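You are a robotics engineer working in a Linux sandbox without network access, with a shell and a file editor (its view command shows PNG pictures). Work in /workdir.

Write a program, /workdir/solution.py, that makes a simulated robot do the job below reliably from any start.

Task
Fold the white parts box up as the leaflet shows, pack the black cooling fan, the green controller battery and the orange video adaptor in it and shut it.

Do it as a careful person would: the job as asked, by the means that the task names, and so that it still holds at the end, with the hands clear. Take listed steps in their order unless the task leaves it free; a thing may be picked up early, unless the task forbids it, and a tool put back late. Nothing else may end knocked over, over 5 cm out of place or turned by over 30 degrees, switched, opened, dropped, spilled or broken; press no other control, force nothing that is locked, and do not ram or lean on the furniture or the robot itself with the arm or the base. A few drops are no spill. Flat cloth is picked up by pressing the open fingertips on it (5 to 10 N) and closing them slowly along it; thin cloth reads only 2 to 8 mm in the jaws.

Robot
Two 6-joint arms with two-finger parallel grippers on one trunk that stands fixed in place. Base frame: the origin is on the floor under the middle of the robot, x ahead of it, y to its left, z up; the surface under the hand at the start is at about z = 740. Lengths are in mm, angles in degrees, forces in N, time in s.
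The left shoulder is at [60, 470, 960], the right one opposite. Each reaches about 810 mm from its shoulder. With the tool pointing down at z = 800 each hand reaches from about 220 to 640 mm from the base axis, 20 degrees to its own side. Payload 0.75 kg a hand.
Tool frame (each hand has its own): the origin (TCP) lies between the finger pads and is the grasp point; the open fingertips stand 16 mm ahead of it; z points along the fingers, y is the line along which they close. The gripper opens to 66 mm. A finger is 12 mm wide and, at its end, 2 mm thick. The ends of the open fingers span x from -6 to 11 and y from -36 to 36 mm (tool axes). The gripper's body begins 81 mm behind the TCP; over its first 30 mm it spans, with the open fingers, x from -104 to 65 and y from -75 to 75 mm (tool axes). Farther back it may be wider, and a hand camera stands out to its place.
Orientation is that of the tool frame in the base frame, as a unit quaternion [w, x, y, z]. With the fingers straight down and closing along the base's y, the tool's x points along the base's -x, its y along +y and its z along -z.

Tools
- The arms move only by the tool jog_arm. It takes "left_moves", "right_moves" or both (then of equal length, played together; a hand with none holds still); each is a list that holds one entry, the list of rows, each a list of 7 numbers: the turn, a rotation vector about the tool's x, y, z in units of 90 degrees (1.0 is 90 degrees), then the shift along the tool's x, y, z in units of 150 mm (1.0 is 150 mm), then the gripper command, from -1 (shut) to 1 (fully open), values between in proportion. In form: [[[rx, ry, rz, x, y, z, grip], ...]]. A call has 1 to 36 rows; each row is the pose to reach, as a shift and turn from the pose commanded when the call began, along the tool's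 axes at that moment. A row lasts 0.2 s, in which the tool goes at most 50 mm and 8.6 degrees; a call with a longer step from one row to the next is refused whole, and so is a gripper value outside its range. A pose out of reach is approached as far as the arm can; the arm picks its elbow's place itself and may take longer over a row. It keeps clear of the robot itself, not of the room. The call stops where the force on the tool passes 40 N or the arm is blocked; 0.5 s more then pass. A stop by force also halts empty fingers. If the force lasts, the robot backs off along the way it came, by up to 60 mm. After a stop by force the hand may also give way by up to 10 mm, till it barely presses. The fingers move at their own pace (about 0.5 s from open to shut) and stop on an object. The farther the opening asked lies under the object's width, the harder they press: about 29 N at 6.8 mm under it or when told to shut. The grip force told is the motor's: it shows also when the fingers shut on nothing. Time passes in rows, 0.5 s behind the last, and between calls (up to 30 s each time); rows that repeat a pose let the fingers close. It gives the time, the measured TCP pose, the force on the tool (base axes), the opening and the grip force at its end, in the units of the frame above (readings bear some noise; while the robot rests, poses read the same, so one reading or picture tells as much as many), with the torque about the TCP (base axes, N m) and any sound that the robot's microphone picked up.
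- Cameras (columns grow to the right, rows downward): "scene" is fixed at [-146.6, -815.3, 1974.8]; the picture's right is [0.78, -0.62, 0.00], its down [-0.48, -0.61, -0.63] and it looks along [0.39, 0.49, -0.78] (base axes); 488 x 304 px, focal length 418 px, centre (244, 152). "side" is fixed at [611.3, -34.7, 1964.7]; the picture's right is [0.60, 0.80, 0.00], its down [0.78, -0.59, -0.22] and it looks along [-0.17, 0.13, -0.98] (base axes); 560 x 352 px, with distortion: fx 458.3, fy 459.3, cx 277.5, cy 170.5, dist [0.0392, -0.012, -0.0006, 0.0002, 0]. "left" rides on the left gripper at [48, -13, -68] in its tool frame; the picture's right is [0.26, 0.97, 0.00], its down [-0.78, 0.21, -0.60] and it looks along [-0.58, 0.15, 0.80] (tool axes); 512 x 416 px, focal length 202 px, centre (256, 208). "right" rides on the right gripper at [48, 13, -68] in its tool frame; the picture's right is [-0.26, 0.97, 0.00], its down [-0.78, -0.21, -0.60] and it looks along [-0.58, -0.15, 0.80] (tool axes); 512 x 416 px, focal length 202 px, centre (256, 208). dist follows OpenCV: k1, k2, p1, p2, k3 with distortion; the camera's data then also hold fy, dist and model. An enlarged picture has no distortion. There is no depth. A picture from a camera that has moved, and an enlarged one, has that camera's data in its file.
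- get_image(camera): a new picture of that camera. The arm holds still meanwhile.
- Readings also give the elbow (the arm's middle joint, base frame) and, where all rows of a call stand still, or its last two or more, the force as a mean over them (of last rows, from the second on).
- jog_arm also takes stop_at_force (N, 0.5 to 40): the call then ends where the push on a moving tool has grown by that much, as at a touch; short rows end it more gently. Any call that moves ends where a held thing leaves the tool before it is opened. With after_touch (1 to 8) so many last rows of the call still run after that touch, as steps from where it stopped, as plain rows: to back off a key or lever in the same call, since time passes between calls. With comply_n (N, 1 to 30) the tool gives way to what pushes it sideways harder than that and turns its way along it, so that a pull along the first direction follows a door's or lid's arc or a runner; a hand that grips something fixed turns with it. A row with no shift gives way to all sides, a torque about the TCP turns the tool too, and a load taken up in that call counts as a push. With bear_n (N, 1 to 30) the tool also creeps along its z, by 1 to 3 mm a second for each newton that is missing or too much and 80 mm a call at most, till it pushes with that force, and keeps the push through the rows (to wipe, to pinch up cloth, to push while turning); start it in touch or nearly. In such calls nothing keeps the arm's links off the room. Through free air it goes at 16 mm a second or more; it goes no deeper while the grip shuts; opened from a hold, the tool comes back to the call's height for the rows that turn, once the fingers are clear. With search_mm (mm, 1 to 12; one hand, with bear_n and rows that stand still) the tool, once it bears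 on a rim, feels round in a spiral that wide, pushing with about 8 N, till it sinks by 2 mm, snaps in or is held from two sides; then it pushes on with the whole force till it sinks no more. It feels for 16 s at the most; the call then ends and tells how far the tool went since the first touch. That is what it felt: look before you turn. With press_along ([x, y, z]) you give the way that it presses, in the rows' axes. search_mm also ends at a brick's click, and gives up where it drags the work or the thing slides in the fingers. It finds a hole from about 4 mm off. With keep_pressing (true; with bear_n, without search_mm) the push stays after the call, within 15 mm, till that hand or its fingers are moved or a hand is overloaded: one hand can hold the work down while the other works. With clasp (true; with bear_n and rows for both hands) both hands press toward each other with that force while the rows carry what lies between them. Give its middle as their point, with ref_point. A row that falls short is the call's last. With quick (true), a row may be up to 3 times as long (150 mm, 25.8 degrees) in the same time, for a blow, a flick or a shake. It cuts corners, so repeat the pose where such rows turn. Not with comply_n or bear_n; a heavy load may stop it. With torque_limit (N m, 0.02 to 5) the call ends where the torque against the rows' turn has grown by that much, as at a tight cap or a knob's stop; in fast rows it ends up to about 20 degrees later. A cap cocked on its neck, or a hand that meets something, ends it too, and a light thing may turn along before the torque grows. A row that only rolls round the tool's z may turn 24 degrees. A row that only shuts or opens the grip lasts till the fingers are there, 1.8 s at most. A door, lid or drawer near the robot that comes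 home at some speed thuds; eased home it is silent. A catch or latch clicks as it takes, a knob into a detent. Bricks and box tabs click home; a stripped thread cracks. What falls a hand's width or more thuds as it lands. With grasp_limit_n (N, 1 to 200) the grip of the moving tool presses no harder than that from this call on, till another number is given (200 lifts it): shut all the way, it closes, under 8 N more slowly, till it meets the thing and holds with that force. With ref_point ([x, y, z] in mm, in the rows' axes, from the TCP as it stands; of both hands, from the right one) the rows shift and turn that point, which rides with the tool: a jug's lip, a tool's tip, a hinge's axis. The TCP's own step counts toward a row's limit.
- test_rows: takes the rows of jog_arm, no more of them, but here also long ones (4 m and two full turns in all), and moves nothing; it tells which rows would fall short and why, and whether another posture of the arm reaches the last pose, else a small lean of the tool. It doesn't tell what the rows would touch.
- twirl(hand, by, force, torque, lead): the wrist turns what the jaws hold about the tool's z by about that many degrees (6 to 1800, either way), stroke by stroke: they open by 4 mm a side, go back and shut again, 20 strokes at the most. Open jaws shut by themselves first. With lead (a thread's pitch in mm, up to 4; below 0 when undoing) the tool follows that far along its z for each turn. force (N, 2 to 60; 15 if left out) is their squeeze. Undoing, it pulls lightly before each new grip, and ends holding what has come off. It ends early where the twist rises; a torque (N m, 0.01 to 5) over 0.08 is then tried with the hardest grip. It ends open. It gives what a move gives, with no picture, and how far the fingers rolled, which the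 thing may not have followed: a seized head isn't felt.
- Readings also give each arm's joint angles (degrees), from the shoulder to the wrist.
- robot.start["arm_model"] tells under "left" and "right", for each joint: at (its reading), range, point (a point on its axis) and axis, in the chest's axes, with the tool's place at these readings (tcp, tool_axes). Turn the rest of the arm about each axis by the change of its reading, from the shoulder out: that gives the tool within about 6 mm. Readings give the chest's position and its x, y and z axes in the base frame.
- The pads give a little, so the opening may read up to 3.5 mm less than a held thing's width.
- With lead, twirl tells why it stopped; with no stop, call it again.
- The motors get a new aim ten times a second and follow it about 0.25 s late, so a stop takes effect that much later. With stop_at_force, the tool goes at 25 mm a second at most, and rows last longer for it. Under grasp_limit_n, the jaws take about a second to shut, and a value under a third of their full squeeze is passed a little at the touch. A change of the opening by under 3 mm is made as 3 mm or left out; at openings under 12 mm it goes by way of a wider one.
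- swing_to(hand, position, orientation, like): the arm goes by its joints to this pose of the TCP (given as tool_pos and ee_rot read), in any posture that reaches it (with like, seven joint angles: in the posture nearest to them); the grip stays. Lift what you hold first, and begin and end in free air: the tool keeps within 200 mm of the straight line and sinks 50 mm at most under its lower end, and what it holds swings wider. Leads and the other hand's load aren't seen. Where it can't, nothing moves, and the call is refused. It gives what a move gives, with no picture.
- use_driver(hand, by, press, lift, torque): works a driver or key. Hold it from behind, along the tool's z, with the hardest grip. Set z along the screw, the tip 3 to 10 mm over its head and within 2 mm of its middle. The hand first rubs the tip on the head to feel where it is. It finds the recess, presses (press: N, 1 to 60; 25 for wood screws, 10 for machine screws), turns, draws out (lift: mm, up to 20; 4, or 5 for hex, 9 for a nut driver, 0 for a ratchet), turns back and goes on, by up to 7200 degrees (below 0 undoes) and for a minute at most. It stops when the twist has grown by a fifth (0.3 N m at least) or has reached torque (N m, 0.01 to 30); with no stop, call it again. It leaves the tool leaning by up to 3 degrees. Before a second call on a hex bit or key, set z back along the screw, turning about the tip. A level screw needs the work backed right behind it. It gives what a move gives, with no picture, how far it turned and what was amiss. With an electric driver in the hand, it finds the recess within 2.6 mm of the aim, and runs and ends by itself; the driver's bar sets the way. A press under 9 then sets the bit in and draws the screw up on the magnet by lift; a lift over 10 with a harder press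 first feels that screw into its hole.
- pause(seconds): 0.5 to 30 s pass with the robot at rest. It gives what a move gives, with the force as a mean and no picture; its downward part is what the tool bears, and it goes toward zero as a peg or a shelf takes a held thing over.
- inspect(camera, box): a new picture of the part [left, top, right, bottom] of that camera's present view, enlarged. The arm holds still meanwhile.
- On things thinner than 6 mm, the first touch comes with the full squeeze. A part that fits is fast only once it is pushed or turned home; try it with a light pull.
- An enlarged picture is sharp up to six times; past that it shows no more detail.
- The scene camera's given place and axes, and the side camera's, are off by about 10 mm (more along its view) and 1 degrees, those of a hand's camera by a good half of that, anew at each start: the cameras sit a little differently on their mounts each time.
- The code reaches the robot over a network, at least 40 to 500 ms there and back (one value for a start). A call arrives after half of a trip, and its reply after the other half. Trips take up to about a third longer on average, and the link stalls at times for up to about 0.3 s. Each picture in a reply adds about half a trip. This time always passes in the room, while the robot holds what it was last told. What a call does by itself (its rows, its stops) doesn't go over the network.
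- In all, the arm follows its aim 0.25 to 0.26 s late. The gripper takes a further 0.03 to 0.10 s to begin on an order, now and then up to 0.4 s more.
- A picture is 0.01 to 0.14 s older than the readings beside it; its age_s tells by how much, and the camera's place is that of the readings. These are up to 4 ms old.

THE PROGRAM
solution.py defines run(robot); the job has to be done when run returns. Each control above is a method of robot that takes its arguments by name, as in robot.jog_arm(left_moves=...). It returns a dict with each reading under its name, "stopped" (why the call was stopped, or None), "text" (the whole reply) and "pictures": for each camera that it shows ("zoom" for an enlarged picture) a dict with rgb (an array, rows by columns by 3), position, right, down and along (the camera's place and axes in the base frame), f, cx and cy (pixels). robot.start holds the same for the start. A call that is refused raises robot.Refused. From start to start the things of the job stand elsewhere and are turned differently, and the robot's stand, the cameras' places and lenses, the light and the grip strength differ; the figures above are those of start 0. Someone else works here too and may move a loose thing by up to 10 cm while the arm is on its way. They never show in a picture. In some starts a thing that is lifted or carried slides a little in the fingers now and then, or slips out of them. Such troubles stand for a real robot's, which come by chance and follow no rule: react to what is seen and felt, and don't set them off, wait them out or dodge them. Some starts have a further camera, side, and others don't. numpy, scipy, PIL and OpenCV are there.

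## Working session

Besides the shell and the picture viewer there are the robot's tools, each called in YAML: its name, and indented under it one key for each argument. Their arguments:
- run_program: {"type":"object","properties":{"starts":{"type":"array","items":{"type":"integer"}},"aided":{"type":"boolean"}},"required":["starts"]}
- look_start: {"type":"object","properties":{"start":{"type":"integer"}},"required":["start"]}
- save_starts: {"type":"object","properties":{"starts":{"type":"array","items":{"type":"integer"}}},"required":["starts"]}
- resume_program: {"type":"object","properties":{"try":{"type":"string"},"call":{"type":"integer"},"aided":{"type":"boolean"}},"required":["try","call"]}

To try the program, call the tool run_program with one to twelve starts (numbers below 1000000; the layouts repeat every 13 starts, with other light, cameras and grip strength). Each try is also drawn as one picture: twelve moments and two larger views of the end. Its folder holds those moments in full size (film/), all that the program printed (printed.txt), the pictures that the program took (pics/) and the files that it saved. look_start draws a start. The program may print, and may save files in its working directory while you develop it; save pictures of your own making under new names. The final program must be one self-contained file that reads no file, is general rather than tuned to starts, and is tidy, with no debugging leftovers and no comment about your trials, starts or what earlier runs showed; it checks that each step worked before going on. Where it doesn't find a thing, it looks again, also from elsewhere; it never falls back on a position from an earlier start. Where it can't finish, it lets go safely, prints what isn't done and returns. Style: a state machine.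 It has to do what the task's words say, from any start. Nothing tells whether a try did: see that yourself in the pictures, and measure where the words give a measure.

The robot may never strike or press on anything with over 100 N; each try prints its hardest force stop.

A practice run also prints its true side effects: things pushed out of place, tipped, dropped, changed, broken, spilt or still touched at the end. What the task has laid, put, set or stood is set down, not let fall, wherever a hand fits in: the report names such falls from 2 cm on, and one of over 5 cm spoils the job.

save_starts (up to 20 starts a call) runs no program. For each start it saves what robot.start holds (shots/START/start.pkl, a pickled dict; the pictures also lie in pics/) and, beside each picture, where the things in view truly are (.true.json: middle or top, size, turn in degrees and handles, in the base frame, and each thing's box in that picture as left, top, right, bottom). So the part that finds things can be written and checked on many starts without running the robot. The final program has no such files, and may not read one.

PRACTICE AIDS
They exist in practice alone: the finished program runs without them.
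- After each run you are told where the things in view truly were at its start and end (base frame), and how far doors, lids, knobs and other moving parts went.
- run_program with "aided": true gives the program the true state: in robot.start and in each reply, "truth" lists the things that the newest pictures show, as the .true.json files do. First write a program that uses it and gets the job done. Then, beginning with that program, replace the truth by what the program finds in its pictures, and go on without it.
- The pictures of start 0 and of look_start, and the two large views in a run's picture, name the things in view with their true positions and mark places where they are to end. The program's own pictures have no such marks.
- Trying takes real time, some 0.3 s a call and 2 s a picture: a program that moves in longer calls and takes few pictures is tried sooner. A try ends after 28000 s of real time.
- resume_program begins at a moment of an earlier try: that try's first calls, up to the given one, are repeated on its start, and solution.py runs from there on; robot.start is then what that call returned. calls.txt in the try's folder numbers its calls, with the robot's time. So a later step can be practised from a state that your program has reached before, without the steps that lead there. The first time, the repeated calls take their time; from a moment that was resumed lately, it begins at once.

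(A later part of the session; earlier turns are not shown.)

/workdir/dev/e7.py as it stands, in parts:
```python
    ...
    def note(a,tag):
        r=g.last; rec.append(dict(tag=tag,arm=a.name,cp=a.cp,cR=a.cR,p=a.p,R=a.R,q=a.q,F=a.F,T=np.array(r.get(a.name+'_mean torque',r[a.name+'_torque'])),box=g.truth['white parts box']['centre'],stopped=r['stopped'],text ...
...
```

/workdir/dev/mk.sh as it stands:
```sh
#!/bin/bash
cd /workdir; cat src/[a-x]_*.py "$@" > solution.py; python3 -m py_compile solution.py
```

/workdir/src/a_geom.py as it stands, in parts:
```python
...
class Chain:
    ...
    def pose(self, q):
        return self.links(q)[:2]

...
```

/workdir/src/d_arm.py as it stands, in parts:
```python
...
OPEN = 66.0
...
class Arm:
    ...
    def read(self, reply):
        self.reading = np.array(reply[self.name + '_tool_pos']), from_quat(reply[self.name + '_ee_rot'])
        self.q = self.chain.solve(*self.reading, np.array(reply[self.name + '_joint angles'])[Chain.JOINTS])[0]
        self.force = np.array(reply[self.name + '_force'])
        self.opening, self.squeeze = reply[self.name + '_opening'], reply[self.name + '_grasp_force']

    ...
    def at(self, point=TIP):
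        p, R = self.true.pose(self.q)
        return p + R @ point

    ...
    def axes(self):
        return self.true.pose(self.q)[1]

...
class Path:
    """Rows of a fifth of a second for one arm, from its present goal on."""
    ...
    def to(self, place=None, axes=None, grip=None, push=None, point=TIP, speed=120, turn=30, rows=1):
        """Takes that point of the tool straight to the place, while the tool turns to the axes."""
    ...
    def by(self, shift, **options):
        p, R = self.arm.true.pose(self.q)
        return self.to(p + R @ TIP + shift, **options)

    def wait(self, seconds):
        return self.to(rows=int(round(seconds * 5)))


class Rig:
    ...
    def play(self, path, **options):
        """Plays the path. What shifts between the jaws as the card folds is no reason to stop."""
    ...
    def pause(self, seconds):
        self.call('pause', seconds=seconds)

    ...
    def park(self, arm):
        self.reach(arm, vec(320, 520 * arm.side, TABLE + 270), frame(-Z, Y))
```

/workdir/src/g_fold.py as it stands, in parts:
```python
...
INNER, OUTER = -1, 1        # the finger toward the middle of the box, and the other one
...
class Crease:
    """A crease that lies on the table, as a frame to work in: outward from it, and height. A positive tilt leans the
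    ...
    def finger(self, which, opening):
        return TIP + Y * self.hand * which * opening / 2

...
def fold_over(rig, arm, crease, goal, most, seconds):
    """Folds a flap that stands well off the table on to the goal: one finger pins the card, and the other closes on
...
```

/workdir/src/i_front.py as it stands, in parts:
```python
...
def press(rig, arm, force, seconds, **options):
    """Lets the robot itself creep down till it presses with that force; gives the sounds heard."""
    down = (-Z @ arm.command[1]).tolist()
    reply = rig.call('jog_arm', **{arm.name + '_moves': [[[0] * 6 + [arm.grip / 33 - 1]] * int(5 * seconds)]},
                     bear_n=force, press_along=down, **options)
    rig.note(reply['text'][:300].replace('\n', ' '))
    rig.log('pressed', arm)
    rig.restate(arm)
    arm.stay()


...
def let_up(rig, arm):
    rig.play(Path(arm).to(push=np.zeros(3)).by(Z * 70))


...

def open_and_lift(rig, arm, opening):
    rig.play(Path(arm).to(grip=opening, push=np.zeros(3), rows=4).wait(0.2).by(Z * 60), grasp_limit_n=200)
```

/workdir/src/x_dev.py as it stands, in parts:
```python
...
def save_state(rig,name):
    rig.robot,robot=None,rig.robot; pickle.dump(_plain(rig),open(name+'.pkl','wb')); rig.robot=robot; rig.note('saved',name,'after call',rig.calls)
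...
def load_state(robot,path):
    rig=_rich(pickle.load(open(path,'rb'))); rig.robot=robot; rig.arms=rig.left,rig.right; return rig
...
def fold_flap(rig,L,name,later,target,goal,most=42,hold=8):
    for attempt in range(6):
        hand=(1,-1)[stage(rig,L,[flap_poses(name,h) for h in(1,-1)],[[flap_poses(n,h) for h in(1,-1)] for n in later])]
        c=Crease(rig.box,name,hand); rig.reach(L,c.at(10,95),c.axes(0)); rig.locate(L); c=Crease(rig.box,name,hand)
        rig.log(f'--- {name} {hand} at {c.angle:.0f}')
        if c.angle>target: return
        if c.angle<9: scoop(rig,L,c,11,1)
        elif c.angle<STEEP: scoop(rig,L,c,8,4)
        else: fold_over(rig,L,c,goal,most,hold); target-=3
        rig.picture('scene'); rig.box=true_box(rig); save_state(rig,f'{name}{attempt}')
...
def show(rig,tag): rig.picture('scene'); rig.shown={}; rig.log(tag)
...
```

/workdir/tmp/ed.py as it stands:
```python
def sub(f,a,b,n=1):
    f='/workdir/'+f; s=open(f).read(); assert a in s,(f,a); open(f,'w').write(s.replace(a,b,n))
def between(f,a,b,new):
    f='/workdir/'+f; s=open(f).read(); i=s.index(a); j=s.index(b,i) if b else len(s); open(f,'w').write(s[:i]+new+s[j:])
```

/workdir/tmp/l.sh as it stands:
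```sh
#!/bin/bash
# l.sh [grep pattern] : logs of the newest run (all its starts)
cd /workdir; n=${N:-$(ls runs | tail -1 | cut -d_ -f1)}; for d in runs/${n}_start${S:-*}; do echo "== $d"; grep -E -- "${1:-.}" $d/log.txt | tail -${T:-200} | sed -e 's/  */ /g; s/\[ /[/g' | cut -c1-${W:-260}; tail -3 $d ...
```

```bash
cd /workdir; cat > tmp/e.py <<'EOF'
exec(open('/workdir/tmp/ed.py').read())
sub('src/i_front.py',"    rig.note(reply['text'][:300].replace('\\n', ' '))\n","")
between('src/i_front.py',"def open_and_lift",None,'''def open_and_lift(rig, arm, crease):
    """Lets go of the rolled wall so that it can spring open freely if it has not caught."""
    wall = arm.at(crease.finger(OUTER, arm.opening))
    path = Path(arm).to(grip=arm.opening, push=np.zeros(3))
    path.to(*crease.pose(OUTER, wall + crease.out * 2, -8, OPEN), grip=OPEN, rows=8).wait(0.4)
    rig.play(path.by(Z * 22 + crease.out * 6).by(Z * 55 + crease.out * 14), grasp_limit_n=200)
''')
EOF
python3 tmp/e.py; cat > dev/f11.py <<'EOF'
@guarded
def run(robot):
    rig=load_state(robot,'/workdir/runs/071_start1/pinched.pkl'); L,R=rig.arms; c=Crease(rig.box,'front',-1,-30)
    def st(tag): rig.note(tag,[rig.truth[n]['now'] for n in('front wall','wall top','inner wall')],R.opening,R.squeeze,R.force,'tilt',np.degrees(np.arcsin(R.axes[:,2]@c.out)))
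    rig.play(Path(R).to(None,c.axes(-5),rows=3).wait(0.2),grasp_limit_n=12); st('back')
    rig.play(Path(R).to(push=-12*Z).wait(0.4),grasp_limit_n=200); st('grip')
    for t in(-2,1,4,7):
        rig.play(Path(R).to(None,c.axes(t),rows=2)); st('t')
    rig.pause(1); st('held')
    open_and_lift(rig,R,c); st('open')
    if rig.truth['wall top']['now']<65: return
    tip=rig.box.at(0,-73.2,50); rig.play(Path(R).to(tip+Z*15,c.axes(0),grip=0).wait(0.4).to(tip+Z,speed=25))
    for f in (8,14,20,26): press(rig,R,f,1.6); st(f)
    let_up(rig,R)
    rig.log('L',L); let_up(rig,L); rig.log('L',L); rig.locate(R); show(rig,'end'); save_state(rig,'rolled')
EOF
dev/mk.sh dev/f11.py
```

```text
(no output)
```

resume_program:
  try: "071_start1"
  call: 469
  aided: true

```text
start 1: the program ran to its end; ended at 981 s after 22 calls; force stops 0; side effects: none; picture: runs/072_start1/film.png
truly, at the start (base frame, mm): white parts box middle [445.0, 85.0, 741.0], turned 8.0 degrees; black cooling fan middle [330.0, -191.0, 748.0], turned -58.0 degrees; white parts box inside top [445.0, 86.0, 743.0], turned 8.0 degrees; green controller battery middle [455.0, -177.0, 748.0], turned 96.0 degrees; orange video adaptor middle [597.0, -122.0, 748.0], turned -104.0 degrees; white parts box left side middle [337.0, 69.0, 741.0], turned to 0.0 degrees (shut 90.0, open 0.0); white parts box left back ear middle [323.0, 167.0, 741.0], turned to 0.0 degrees (shut 90.0, open 0.0); white parts box left front ear middle [351.0, -32.0, 741.0], turned to -0.0 degrees (shut 90.0, open 0.0); white parts box back wall middle [431.0, 183.0, 741.0], turned to -0.0 degrees (shut 90.0, open 0.0); white parts box front wall middle [459.0, -14.0, 741.0], turned to -0.0 degrees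 (shut 90.0, open 0.0); white parts box wall top middle [463.0, -39.0, 741.0], turned to -0.0 degrees (shut 90.0, open 0.0); white parts box left lid wing middle [319.0, 265.0, 741.0], turned to 0.0 degrees (shut 90.0, open 0.0); white parts box inner wall middle [466.0, -65.0, 741.0], turned to 0.0 degrees (shut 90.0, open 0.0); white parts box lid middle [418.0, 276.0, 741.0], turned to 0.0 degrees (shut 90.0, open 0.0); white parts box right side middle [553.0, 100.0, 741.0], turned to 0.0 degrees (shut 90.0, open 0.0); white parts box right back ear middle [539.0, 198.0, 741.0], turned to 0.0 degrees (shut 90.0, open 0.0)
truly, at the end (base frame, mm): white parts box middle [343.0, 94.0, 742.0], turned 12.0 degrees; black cooling fan middle [330.0, -191.0, 748.0], turned -58.0 degrees; white parts box inside top [343.0, 95.0, 743.0], turned 12.0 degrees; green controller battery middle [455.0, -177.0, 748.0], turned 96.0 degrees; orange video adaptor middle [597.0, -122.0, 748.0], turned -104.0 degrees; white parts box wall top middle [359.0, 22.0, 787.0], turned to 81.7 degrees (shut 90.0, open 0.0); white parts box inner wall middle [358.0, 25.0, 765.0], turned to 97.3 degrees (shut 90.0, open 0.0); white parts box front wall middle [359.0, 18.0, 764.0], turned to 89.4 degrees (shut 90.0, open 0.0); white parts box lid middle [302.0, 282.0, 741.0], turned to 0.7 degrees (shut 90.0, open 0.0); white parts box back wall middle [322.0, 191.0, 742.0], turned to -0.8 degrees (shut 90.0, open 0.0); white parts box right back ear middle [387.0, 188.0, 765.0], turned to 66.7 degrees (shut 90.0, open 0.0); white parts box left back ear middle [265.0, 158.0, 765.0], turned to 75.4 degrees (shut 90.0, open 0.0); white parts box left side middle [258.0, 75.0, 764.0], turned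 to 88.9 degrees (shut 90.0, open 0.0); white parts box right lid wing middle [398.0, 306.0, 742.0], turned to 0.4 degrees (shut 90.0, open 0.0); white parts box left lid wing middle [204.0, 264.0, 742.0], turned to 0.4 degrees (shut 90.0, open 0.0); white parts box right side middle [428.0, 112.0, 764.0], turned to 88.9 degrees (shut 90.0, open 0.0)
truly, parts that move: white parts box left side turns from 90 (shut) to 0 (open) degrees: 0 at the start, 0 to 88.9 on the way, 88.9 at the end; white parts box left back ear turns from 90 (shut) to 0 (open) degrees: 0 at the start, 0 to 75.4 on the way, 75.4 at the end; white parts box left front ear turns from 90 (shut) to 0 (open) degrees: -0 at the start, -0 to 99.3 on the way, 89.6 at the end; white parts box back wall turns from 90 (shut) to 0 (open) degrees: -0 at the start, -3.4 to 0.8 on the way, -0.8 at the end; white parts box front wall turns from 90 (shut) to 0 (open) degrees: -0 at the start, -0 to 92.1 on the way, 89.4 at the end; white parts box wall top turns from 90 (shut) to 0 (open) degrees: -0 at the start, -0 to 81.7 on the way, 81.7 at the end; white parts box left lid wing turns from 90 (shut) to 0 (open) degrees: 0 at the start, 0 to 0.4 on the way, 0.4 at the end; white parts box inner wall turns from 90 (shut) to 0 (open) degrees: 0 at the start, 0 to 109 on the way, 97.3 at the end
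```

```bash
cd /workdir; tmp/l.sh | sed 's/||.* F/ L/'
```

```text
== runs/072_start1
950s back [89.9, 71.1, 109.0] 9.2 13.5 [2.8 7.9 2.1] tilt -4.4
951s grip [89.9, 71.3, 108.8] 8.8 29.1 [3.2 9.7 9.9] tilt -4.9
952s t [89.8, 73.3, 107.0] 8.5 29.1 [-5.6 -8.8 14.6] tilt -2.0
954s t [90.3, 74.3, 106.0] 8.3 29.0 [-3.4 -6.8 13.5] tilt 0.3
955s t [90.5, 75.1, 105.3] 8.6 28.4 [-4.6 -9.2 14.3] tilt 3.2
956s t [90.5, 75.8, 104.6] 9.0 28.9 [-3.7 -9. 14.2] tilt 5.7
958s held [90.5, 75.8, 104.5] 9.2 29.2 [-4.4 -8.8 13.3] tilt 5.8
962s open [89.6, 74.9, 103.9] 66.1 0.1 [5.4 11.9 -4.4] tilt -6.7
966s #479 pressed: [340, 92, 741] 11 top=75 inner=104 | r e[1.5 0.4 -1.5] F[-3 -6 12] w0.0 g22.9  L[1 1 21]
967s 8 [89.8, 74.9, 103.9] 0.0 22.2 [-2.3 -4.4 1.7] tilt 0.1
 !! heard: click, click F[0.9 1.3 23.2] [-5.8 -10.5 15.5]
969s #481 pressed: [342, 93, 741] 12 top=79 inner=100 | r e[3.1 3.8 -0.3] F[-6 -10 16] w0.0 g22.7  L[1 1 23]
970s 14 [90.5, 79.1, 99.8] 0.0 22.6 [-1.5 -2.2 1.3] tilt -0.6
972s #483 pressed: [343, 93, 741] 12 top=81 inner=98 | r e[3.2 4.3 -0.2] F[-9 -16 23] w0.0 g23.1  L[2 0 25]
973s 20 [90.5, 81.6, 97.4] 0.0 22.7 [0.5 2.3 0.6] tilt -1.3
976s #485 pressed: [343, 94, 742] 12 front=89 | r e[-3.8 16.9 -21.3] F[0 3 14] w0.0 g22.1  L[2 -1 24]
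977s 26 [89.4, 81.7, 97.3] 0.0 22.1 [-1.9 -4.8 -0.1] tilt -4.8
978s #487 L: [343, 93, 742] 12 | l e[-0.7 4.9 -1.5] F[3 1 25] w0.0 g22.8
980s #488 L: [343, 94, 742] 12 | l e[-0.7 0.4 0.1] F[0 0 -7] w0.0 g23.3
980s #491 end: [343, 94, 742] 12 side+=89 side-=89 back ear+=67 back ear-=75 front=89 top=82 inner=97
980s saved rolled after call 491
```

```bash
cd /workdir; cat > tmp/e.py <<'EOF'
exec(open('/workdir/tmp/ed.py').read())
sub('src/x_dev.py',"        else: fold_over(rig,L,c,goal,most,hold); target-=3","        elif c.angle<50 and goal>110: fold_over(rig,L,c,105,24,1)\n        else: fold_over(rig,L,c,goal,most,hold); target-=2")
sub('src/x_dev.py',"for attempt in range(6):","for attempt in range(8):")
EOF
python3 tmp/e.py; cat > dev/f12.py <<'EOF'
@guarded
def run(robot):
    rig=load_state(robot,'/workdir/runs/072_start1/rolled.pkl'); L,R=rig.arms; rig.park(R); rig.locate(L)
    fold_flap(rig,L,'wing+',['wing-','flap'],78,139,42,3)
    fold_flap(rig,L,'wing-',['flap'],78,139,42,3)
    fold_flap(rig,L,'flap',[],78,139,42,3); show(rig,'end'); save_state(rig,'wings')
EOF
dev/mk.sh dev/f12.py
```

```text
(no output)
```

resume_program:
  try: "072_start1"
  call: 491
  aided: true

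```text
start 1: the program ran to its end; ended at 1242 s after 135 calls; force stops 0; side effects: none; picture: runs/073_start1/film.png
truly, at the start (base frame, mm): white parts box middle [445.0, 85.0, 741.0], turned 8.0 degrees; black cooling fan middle [330.0, -191.0, 748.0], turned -58.0 degrees; white parts box inside top [445.0, 86.0, 743.0], turned 8.0 degrees; green controller battery middle [455.0, -177.0, 748.0], turned 96.0 degrees; orange video adaptor middle [597.0, -122.0, 748.0], turned -104.0 degrees; white parts box left side middle [337.0, 69.0, 741.0], turned to 0.0 degrees (shut 90.0, open 0.0); white parts box left back ear middle [323.0, 167.0, 741.0], turned to 0.0 degrees (shut 90.0, open 0.0); white parts box left front ear middle [351.0, -32.0, 741.0], turned to -0.0 degrees (shut 90.0, open 0.0); white parts box back wall middle [431.0, 183.0, 741.0], turned to -0.0 degrees (shut 90.0, open 0.0); white parts box front wall middle [459.0, -14.0, 741.0], turned to -0.0 degrees (shut 90.0, open 0.0); white parts box wall top middle [463.0, -39.0, 741.0], turned to -0.0 degrees (shut 90.0, open 0.0); white parts box left lid wing middle [319.0, 265.0, 741.0], turned to 0.0 degrees (shut 90.0, open 0.0); white parts box inner wall middle [466.0, -65.0, 741.0], turned to 0.0 degrees (shut 90.0, open 0.0); white parts box lid middle [418.0, 276.0, 741.0], turned to 0.0 degrees (shut 90.0, open 0.0); white parts box right side middle [553.0, 100.0, 741.0], turned to 0.0 degrees (shut 90.0, open 0.0); white parts box right back ear middle [539.0, 198.0, 741.0], turned to 0.0 degrees (shut 90.0, open 0.0)
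truly, at the end (base frame, mm): white parts box middle [412.0, 52.0, 742.0], turned 2.0 degrees; black cooling fan middle [330.0, -191.0, 748.0], turned -58.0 degrees; green controller battery middle [455.0, -177.0, 748.0], turned 96.0 degrees; orange video adaptor middle [597.0, -122.0, 748.0], turned -104.0 degrees; white parts box lid flap middle [401.0, 320.0, 759.0], turned to 79.4 degrees (shut 90.0, open 0.0); white parts box lid middle [404.0, 245.0, 741.0], turned to 0.0 degrees (shut 90.0, open 0.0); white parts box right lid wing middle [488.0, 252.0, 758.0], turned to 83.7 degrees (shut 90.0, open 0.0); white parts box left lid wing middle [318.0, 245.0, 758.0], turned to 78.2 degrees (shut 90.0, open 0.0); white parts box back wall middle [408.0, 151.0, 742.0], turned to -0.0 degrees (shut 90.0, open 0.0); white parts box right back ear middle [472.0, 138.0, 764.0], turned to 66.6 degrees (shut 90.0, open 0.0); white parts box left back ear middle [346.0, 129.0, 764.0], turned to 75.2 degrees (shut 90.0, open 0.0); white parts box right side middle [499.0, 56.0, 764.0], turned to 88.7 degrees (shut 90.0, open 0.0); white parts box left side middle [325.0, 49.0, 764.0], turned to 88.8 degrees (shut 90.0, open 0.0); red test plug middle [445.0, -362.0, 745.0], turned 90.0 degrees; green test plug middle [415.0, -338.0, 745.0], turned 90.0 degrees; white parts box wall top middle [415.0, -21.0, 787.0], turned to 81.5 degrees (shut 90.0, open 0.0)
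truly, parts that move: white parts box left side turns from 90 (shut) to 0 (open) degrees: 0 at the start, 0 to 89 on the way, 88.8 at the end; white parts box left back ear turns from 90 (shut) to 0 (open) degrees: 0 at the start, 0 to 75.4 on the way, 75.2 at the end; white parts box left front ear turns from 90 (shut) to 0 (open) degrees: -0 at the start, -0 to 90.8 on the way, 89.6 at the end; white parts box back wall turns from 90 (shut) to 0 (open) degrees: -0 at the start, -3.4 to 0.2 on the way, -0 at the end; white parts box front wall turns from 90 (shut) to 0 (open) degrees: -0 at the start, -0 to 90.7 on the way, 89.4 at the end; white parts box wall top turns from 90 (shut) to 0 (open) degrees: -0 at the start, -0 to 81.7 on the way, 81.5 at the end; white parts box left lid wing turns from 90 (shut) to 0 (open) degrees: 0 at the start, 0 to 133.2 on the way, 78.2 at the end; white parts box inner wall turns from 90 (shut) to 0 (open) degrees: 0 at the start, 0 to 109 on the way, 97.5 at the end
```

```bash
cd /workdir; tmp/l.sh 'cranked|folded|---|!!|A inside.*tilt [1-4][0-9]|end|saved wings' | sed 's/||.* F/ L/'
```

```text
== runs/073_start1
989s #497 --- wing+ 1 at 0: [343, 94, 742] 12 
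1006s A inside 13.9 z 7.2 tilt 41.4
1006s #503 cranked: [343, 95, 742] 13 wing+=21 | l e[-8.1 2.2 -6.3] F[1 -2 2] w19.6 g0.1
1011s #508 --- wing+ 1 at 21: [340, 95, 742] 13 front ear+=90
1031s A inside -2.7 z 5.2 tilt 42.1
1031s #514 cranked: [331, 87, 742] 20 wing+=76 | l e[-5.1 1.6 -1.9] F[0 -2 6] w28.3 g7.3
1048s #524 --- wing+ 1 at 48: [402, 90, 742] 5 
1059s #529 folded: [394, 89, 742] 6 wing+=104 | l e[-4.8 1.3 0.4] F[10 -3 7] w29.3 g0.0
1059s A inside 24.8 z 2.2 tilt 23.7
1067s #535 --- wing+ 1 at 58: [382, 82, 742] 11 
1079s #540 folded: [379, 82, 742] 12 wing+=144 | l e[-4.1 0.2 -1.1] F[1 -2 13] w27.2 g0.0
1079s A inside 45.1 z 3.2 tilt 42.1
1087s #546 --- wing+ 1 at 84: [377, 82, 742] 12 
1102s #554 --- wing- 1 at 1: [391, 81, 741] 4 front ear-=90
1121s A inside 14.8 z 7.8 tilt 42.2
1121s #561 cranked: [392, 84, 742] 4 wing-=27 | l e[3.6 5.7 -3. ] F[-4 2 3] w26.8 g0.0
1127s #566 --- wing- 1 at 27: [392, 82, 741] 4 
1147s A inside 7.9 z 10.3 tilt 42.5
1147s #572 cranked: [407, 87, 742] 4 wing-=130 | l e[2.9 5.3 -3.2] F[-6 2 4] w2.5 g10.1
1153s #577 --- wing- 1 at 71: [409, 87, 742] 3 
1165s #582 folded: [411, 87, 742] 2 wing-=133 | l e[-2.3 2.1 -0.6] F[-10 2 8] w28.8 g0.0
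1165s A inside 39.5 z 3.4 tilt 42.5
1174s #588 --- wing- 1 at 78: [414, 87, 742] 2 
1178s #591 --- flap 1 at 0: [414, 87, 742] 2 
1196s A inside 2.9 z 3.5 tilt 42.5
1196s #598 cranked: [411, 68, 741] 2 flap=34 | l e[-6.6 -8.5 -5.7] F[-5 6 5] w30.6 g0.0
1202s #603 --- flap 1 at 34: [412, 66, 741] 2 
1214s #608 folded: [413, 60, 741] 2 flap=105 | l e[1.4 -0.5 0.5] F[-2 9 18] w28.3 g0.1
1214s A inside 25.2 z 2.2 tilt 24.4
1220s #614 --- flap 1 at 58: [412, 58, 742] 2 
1233s #619 folded: [411, 53, 741] 2 flap=138 | l e[-2.5 0. -0. ] F[-3 9 13] w28.4 g0.1
1233s A inside 41.5 z 3.6 tilt 43.3
1241s #625 --- flap 1 at 79: [412, 52, 742] 2 
1241s #626 end: [412, 52, 742] 2 side+=89 side-=89 back ear+=67 back ear-=75 top=82 wing+=84 wing-=78 flap=79
1241s saved wings after call 626
```

```bash
cd /workdir; ls; ls src dev tmp; wc -l src/*; cat dev/mk.sh; cat src/a_geom.py src/b_box.py
```

```text
__pycache__
cal
dev
pics
runs
shots
solution.py
src
start0
tmp
dev:
body.py
dry.py
e1.py
e10.py
e11.py
e12.py
e2.py
e3.py
e4.py
e5.py
e6.py
e7.py
e8.py
e9.py
f1.py
f10.py
f11.py
f12.py
f2.py
f3.py
f4.py
f5.py
f6.py
f7.py
f8.py
f9.py
g1.py
kin.py
lib.py
mk.sh
model.py

src:
a_geom.py
b_box.py
c_vision.py
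d_arm.py
e_calib.py
f_stage.py
g_fold.py
h_ears.py
i_front.py
x_dev.py

tmp:
a.py
bd.py
c.py
cal.py
chk.py
dry
e.py
ed.py
f0.png
f1.png
f10.png
f11.png
f2.png
f3.png
f4.png
f5.png
f6.png
f7.png
f8.png
f9.png
fing.py
fr.py
fr2.py
g_fold_old.py
g_fold_v2.py
geo.py
i_front_onearm.py
k.py
l.sh
last.sh
log.txt
m.png
m2.png
mont.py
off.py
ov.png
ov.py
pnp.py
rec.pkl
rect.py
rect0.png
soft.py
soft2.py
survey.pkl
survey.py
t.py
t1.py
t2.py
t3.py
tab.py
v.py
  150 src/a_geom.py
  132 src/b_box.py
  153 src/c_vision.py
  271 src/d_arm.py
  126 src/e_calib.py
   96 src/f_stage.py
  202 src/g_fold.py
   54 src/h_ears.py
   89 src/i_front.py
  119 src/x_dev.py
 1392 total
#!/bin/bash
cd /workdir; cat src/[a-x]_*.py "$@" > solution.py; python3 -m py_compile solution.py
import contextlib
import copy
import re

import cv2
import numpy as np
from scipy.ndimage import map_coordinates
from scipy.optimize import least_squares
from scipy.spatial.transform import Rotation

# ---------------------------------------------------------------- geometry (mm, degrees, N)

X, Y, Z = np.eye(3)
TABLE = 740.0


def vec(*values):
    return np.array(values, float)


def unit(v):
    v = np.asarray(v, float)
    return v / np.linalg.norm(v, axis=-1, keepdims=True)


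def sin(angle):
    return np.sin(np.radians(angle))


def cos(angle):
    return np.cos(np.radians(angle))


def wrap(angle, period=360.0):
    return (angle + period / 2) % period - period / 2


def rot(axis, angle):
    x, y, z = unit(axis)
    k = np.array([[0, -z, y], [z, 0, -x], [-y, x, 0]])
    return np.eye(3) + sin(angle) * k + (1 - cos(angle)) * (k @ k)


def rotvec(R):
    return np.degrees(Rotation.from_matrix(R).as_rotvec())


def from_rotvec(v):
    return Rotation.from_rotvec(np.radians(v)).as_matrix()


def from_quat(q):
    return Rotation.from_quat([q[1], q[2], q[3], q[0]]).as_matrix()


def to_quat(R):
    return np.roll(Rotation.from_matrix(R).as_quat(), 1).tolist()


def orthonormal(M):
    u, _, vt = np.linalg.svd(M)
    return u @ vt


def frame(z, y):
    """The axes of a tool whose fingers point along z and close along y."""
    z = unit(z)
    y = unit(y - z * np.dot(y, z))
    return np.column_stack([np.cross(y, z), y, z])


class Failed(Exception):
    """A step did not work."""


class Stopped(Failed):
    """The robot ended a move because it met too much force."""


class Chain:
    """Kinematics of one arm, from the robot's own model of it."""
    JOINTS = [0, 1, 3, 4, 5, 6]

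    def __init__(self, model, chest):
        self.zero = np.array(model['at'], float)[self.JOINTS]
        self.range = np.array(model['range'], float)[self.JOINTS]
        self.points = np.array(model['point'])[self.JOINTS] + chest
        self.axes = unit(np.array(model['axis'])[self.JOINTS])
        self.tcp = np.array(model['tcp']) + chest
        self.tool = orthonormal(np.array(model['tool_axes']).T)
        self.offsets, self.upright = np.zeros(6), self.links(np.zeros(6))

    def corrected(self, error):
        """The arm as it truly is. error: joint offsets, shift and turn of the base, shift and turn of the tool."""
        new, turn, shoulder = copy.copy(self), from_rotvec(error[9:12]), self.points[1]
        new.zero, new.offsets = self.zero - error[:6], error[:6]
        new.points = (self.points - shoulder) @ turn.T + shoulder + error[6:9]
        new.axes = self.axes @ turn.T
        new.tcp = turn @ (self.tcp + self.tool @ error[12:15] - shoulder) + shoulder + error[6:9]
        new.tool = turn @ self.tool @ from_rotvec(error[15:18])
        return new

    def links(self, q):
        """The tool's pose, and the place and axis of each joint."""
        R, t, points, axes = np.eye(3), np.zeros(3), [], []
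        for point, axis, angle in zip(self.points, self.axes, q - self.zero):
            points.append(R @ point + t)
            axes.append(R @ axis)
            turn = rot(axis, angle)
            t, R = t + R @ (point - turn @ point), R @ turn
        return R @ self.tcp + t, R @ self.tool, np.array(points), np.array(axes)

    def pose(self, q):
        return self.links(q)[:2]

    def solve(self, p, R, q):
        """The joint angles near q for a pose, and by how much they miss it."""
        q = np.array(q, float)
        for _ in range(40):
            here, axes_here, points, axes = self.links(q)
            miss = np.r_[p - here, 3 * rotvec(R @ axes_here.T)]
            if np.abs(miss).max() < 0.01:
                break
            J = np.vstack([np.radians(np.cross(axes, here - points).T), 3 * axes.T])
            step = np.linalg.solve(J.T @ J + 1e-3 * np.eye(6), J.T @ miss)
            q += step * min(1, 15 / np.abs(step).max())
        return q, np.abs(miss).max()

    def estimate(self, p, R, longest=np.inf):
        """Nearly the joint angles for each of many poses, with the elbow up (nan where the wrist would be too far
        from the shoulder)."""
        tcp, tool, joints, axes = self.upright
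        upper = joints[2] - joints[1]
        a, b = np.linalg.norm(upper), np.linalg.norm(joints[4] - joints[2])
        wrist = p - np.linalg.norm(tcp - joints[4]) * R[..., 2] - joints[1]
        span = np.linalg.norm(wrist, axis=-1)
        heading, lean = np.arctan2(wrist[..., 1], wrist[..., 0]), np.arccos(wrist[..., 2] / span)
        shoulder = lean - np.arccos(np.clip((a * a + span ** 2 - b * b) / (2 * a * span), -1, 1))
        shoulder -= np.arctan2(upper[0], upper[2])
        forearm = lean + np.arccos(np.clip((b * b + span ** 2 - a * a) / (2 * b * span), -1, 1))
        turn = Rotation.from_euler('ZY', np.c_[heading.ravel(), forearm.ravel()]).as_matrix()
        M = (turn.transpose(0, 2, 1) @ R.reshape(-1, 3, 3) @ tool.T).reshape(R.shape)
        q = np.stack([heading, shoulder, forearm - shoulder, np.arctan2(M[..., 1, 2], M[..., 0, 2]),
                      np.arccos(np.clip(M[..., 2, 2], -1, 1)), np.arctan2(M[..., 2, 1], -M[..., 2, 0])], -1)
        q = wrap(np.degrees(q) * np.sign(axes.sum(1)) - self.offsets)
        return np.where(span[..., None] < min(a + b, longest), q, np.nan)

    def margin(self, q):
        return np.nan_to_num(np.minimum(q - self.range[:, 0], self.range[:, 1] - q).min(-1), nan=-90)


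# ---------------------------------------------------------------- the box

CARD = 2.8


def mirrored(outline):
    return [(-u, v) for u, v in reversed(outline)]


def symmetric(outline):
    return outline + mirrored(outline)


SIDE = [(86.5, -73.2), (131, -73.2), (131, 73.2), (86.5, 73.2)]
FRONT_EAR = [(89, -73.2), (89, -131.3), (119, -131.3), (129, -113), (129, -73.2)]
BACK_EAR = [(129, 73.2), (129, 106.5), (118, 125.6), (89, 125.6), (89, 73.2)]
WING = [(81.7, 129), (91, 133.5), (100, 142), (110, 155), (118.8, 169), (118.8, 244), (81.7, 257.3)]
SLOT = [(29.7, -72.5), (29.7, -67.5), (66.5, -67.5), (66.5, -72.5)]

# The flat blank in the floor's axes (u across, v toward the lid).
# name: the panel it hangs on, the middle of the crease, the way from there onto it, the outline
PANELS = {
    'floor': (None, (0, 0), (0, 1), symmetric([(86.5, -76.6), (86.5, 76.6)])),
    'side+': ('floor', (86.5, 0), (1, 0), SIDE),
    'side-': ('floor', (-86.5, 0), (-1, 0), mirrored(SIDE)),
    'front ear+': ('side+', (109, -73.2), (0, -1), FRONT_EAR),
    'front ear-': ('side-', (-109, -73.2), (0, -1), mirrored(FRONT_EAR)),
    'back ear+': ('side+', (109, 73.2), (0, 1), BACK_EAR),
    'back ear-': ('side-', (-109, 73.2), (0, 1), mirrored(BACK_EAR)),
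    'front': ('floor', (0, -76.6), (0, -1), symmetric([(86.5, -121.7), (86.5, -76.6)])),
    'top': ('front', (0, -121.7), (0, -1), symmetric([(83.5, -128.4), (83.5, -121.7)])),
    'inner': ('top', (0, -128.4), (0, -1),
              symmetric([(31, -171), (31.5, -174), (64, -174), (64.5, -171), (80.4, -171), (83.5, -128.4)])),
    'back': ('floor', (0, 76.6), (0, 1), symmetric([(86, 76.6), (86, 121.7)])),
    'lid': ('back', (0, 121.7), (0, 1), symmetric([(81.7, 121.7), (81.7, 264.8)])),
    'wing+': ('lid', (81.7, 203), (1, 0), WING),
    'wing-': ('lid', (-81.7, 203), (-1, 0), mirrored(WING)),
    'flap': ('lid', (0, 264.8), (0, 1), symmetric([(77, 264.8), (65.5, 301.3)])),
}


def ancestry(name):
    return [name] + ancestry(PANELS[name][0]) if name else []


def outline_samples(name, step=4.0):
    """Points along a panel's outline: place, outward normal, and whether the card is cut there."""
    shapes = [np.float32(panel[3]) for panel in PANELS.values()]
    _, crease, way, outline = PANELS[name]
    rows = []
    for loop in [outline] + ([SLOT, mirrored(SLOT)] if name == 'floor' else []):
        for a, b in zip(np.array(loop, float), np.roll(loop, -1, axis=0)):
            normal, count = unit(b - a)[::-1] * (1, -1), int(np.linalg.norm(b - a) // step)
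            for point in a + (b - a) * (np.arange(count)[:, None] + 0.5) / count:
                beyond = tuple(map(float, point + normal / 2))
                cut = loop is not outline or not any(cv2.pointPolygonTest(s, beyond, False) > 0 for s in shapes)
                if cut or abs(np.dot(point - crease, way)) < 0.1:
                    rows.append([*point, CARD / 2, *normal, 0, cut])
    rows = np.array(rows)
    return rows[:, :3], rows[:, 3:6], rows[:, 6] > 0


SAMPLES = {name: outline_samples(name) for name in PANELS}


class Box:
    """Where the box lies and how far each crease is folded."""

    def __init__(self, x, y, yaw):
        self.middle, self.yaw = vec(x, y, TABLE), yaw
        self.angle = {name: 0.0 for name in PANELS}

    @property
    def axes(self):
        return rot(Z, self.yaw)

    def at(self, u, v, height=0.0):
        return self.middle + self.axes @ (u, v, height)

    def local(self, point):
        return (point - self.middle) @ self.axes

    def placed(self, x, y, yaw):
        new = Box(x, y, yaw)
        new.angle = dict(self.angle)
        return new

    def frames(self):
        """For each panel, the turn and shift that take its flat coordinates into the room."""
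        frames = {'floor': (self.axes, self.middle)}
        for name, (parent, crease, way, _) in list(PANELS.items())[1:]:
            turn, pivot = rot(np.cross((*way, 0), Z), self.angle[name]), vec(*crease, CARD / 2)
            R, t = frames[parent]
            frames[name] = R @ turn, R @ (pivot - turn @ pivot) + t
        return frames

    def spheres(self):
        """The box's outlines as spheres, to keep clear of."""
        points = np.vstack([SAMPLES[name][0][::4] @ R.T + t for name, (R, t) in self.frames().items()])
        return np.c_[points, np.full(len(points), 6.0)]

    def hides(self, eye, points):
        """Which of the points the card hides from the eye."""
        hidden = np.zeros(len(points), bool)
        for name, (R, t) in self.frames().items():
            start, ends = (eye - t) @ R - Z * CARD / 2, (points - t) @ R - Z * CARD / 2
            behind = ends[:, 2] * np.sign(start[2]) < -0.6 * CARD
            hits = start[:2] + (ends[behind] - start)[:, :2] * (start[2] / (start[2] - ends[behind, 2:]))
            hull = cv2.convexHull(np.float32(PANELS[name][3]))[:, 0]
            normals = unit(np.roll(hull, -1, axis=0) - hull)[:, ::-1] * (1, -1)
            hidden[behind] |= (hits @ normals.T - (hull * normals).sum(1)).max(1) < 1.5
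        return hidden

    def edges(self, eye):
        """The edges that show from the eye: points, tangents, the way to the darker side, whether that way is
        certain, and the panel of each."""
        parts = []
        for name, (R, t) in self.frames().items():
            points, normals, cut = SAMPLES[name]
            points, normals = points @ R.T + t, normals @ R.T
            face = R[:, 2] * np.sign(R[:, 2] @ (eye - points[0]))
            rim_shows = cut & (((eye - points) * normals).sum(1) > 0)
            on_table = cut & (points[:, 2] < TABLE + 2 * CARD) & (abs(face[2]) > 0.98)
            darker = np.where(rim_shows[:, None], normals - face, normals)
            keep = cut | (abs(self.angle[name]) > 35)
            columns = points + face * CARD / 2, np.cross(face, normals), darker, rim_shows | on_table
            parts.append([column[keep] for column in (*columns, np.full(len(cut), name, object))])
        columns = [np.concatenate(column) for column in zip(*parts)]
        shown = ~self.hides(eye, columns[0])
        return [column[shown] for column in columns]
```

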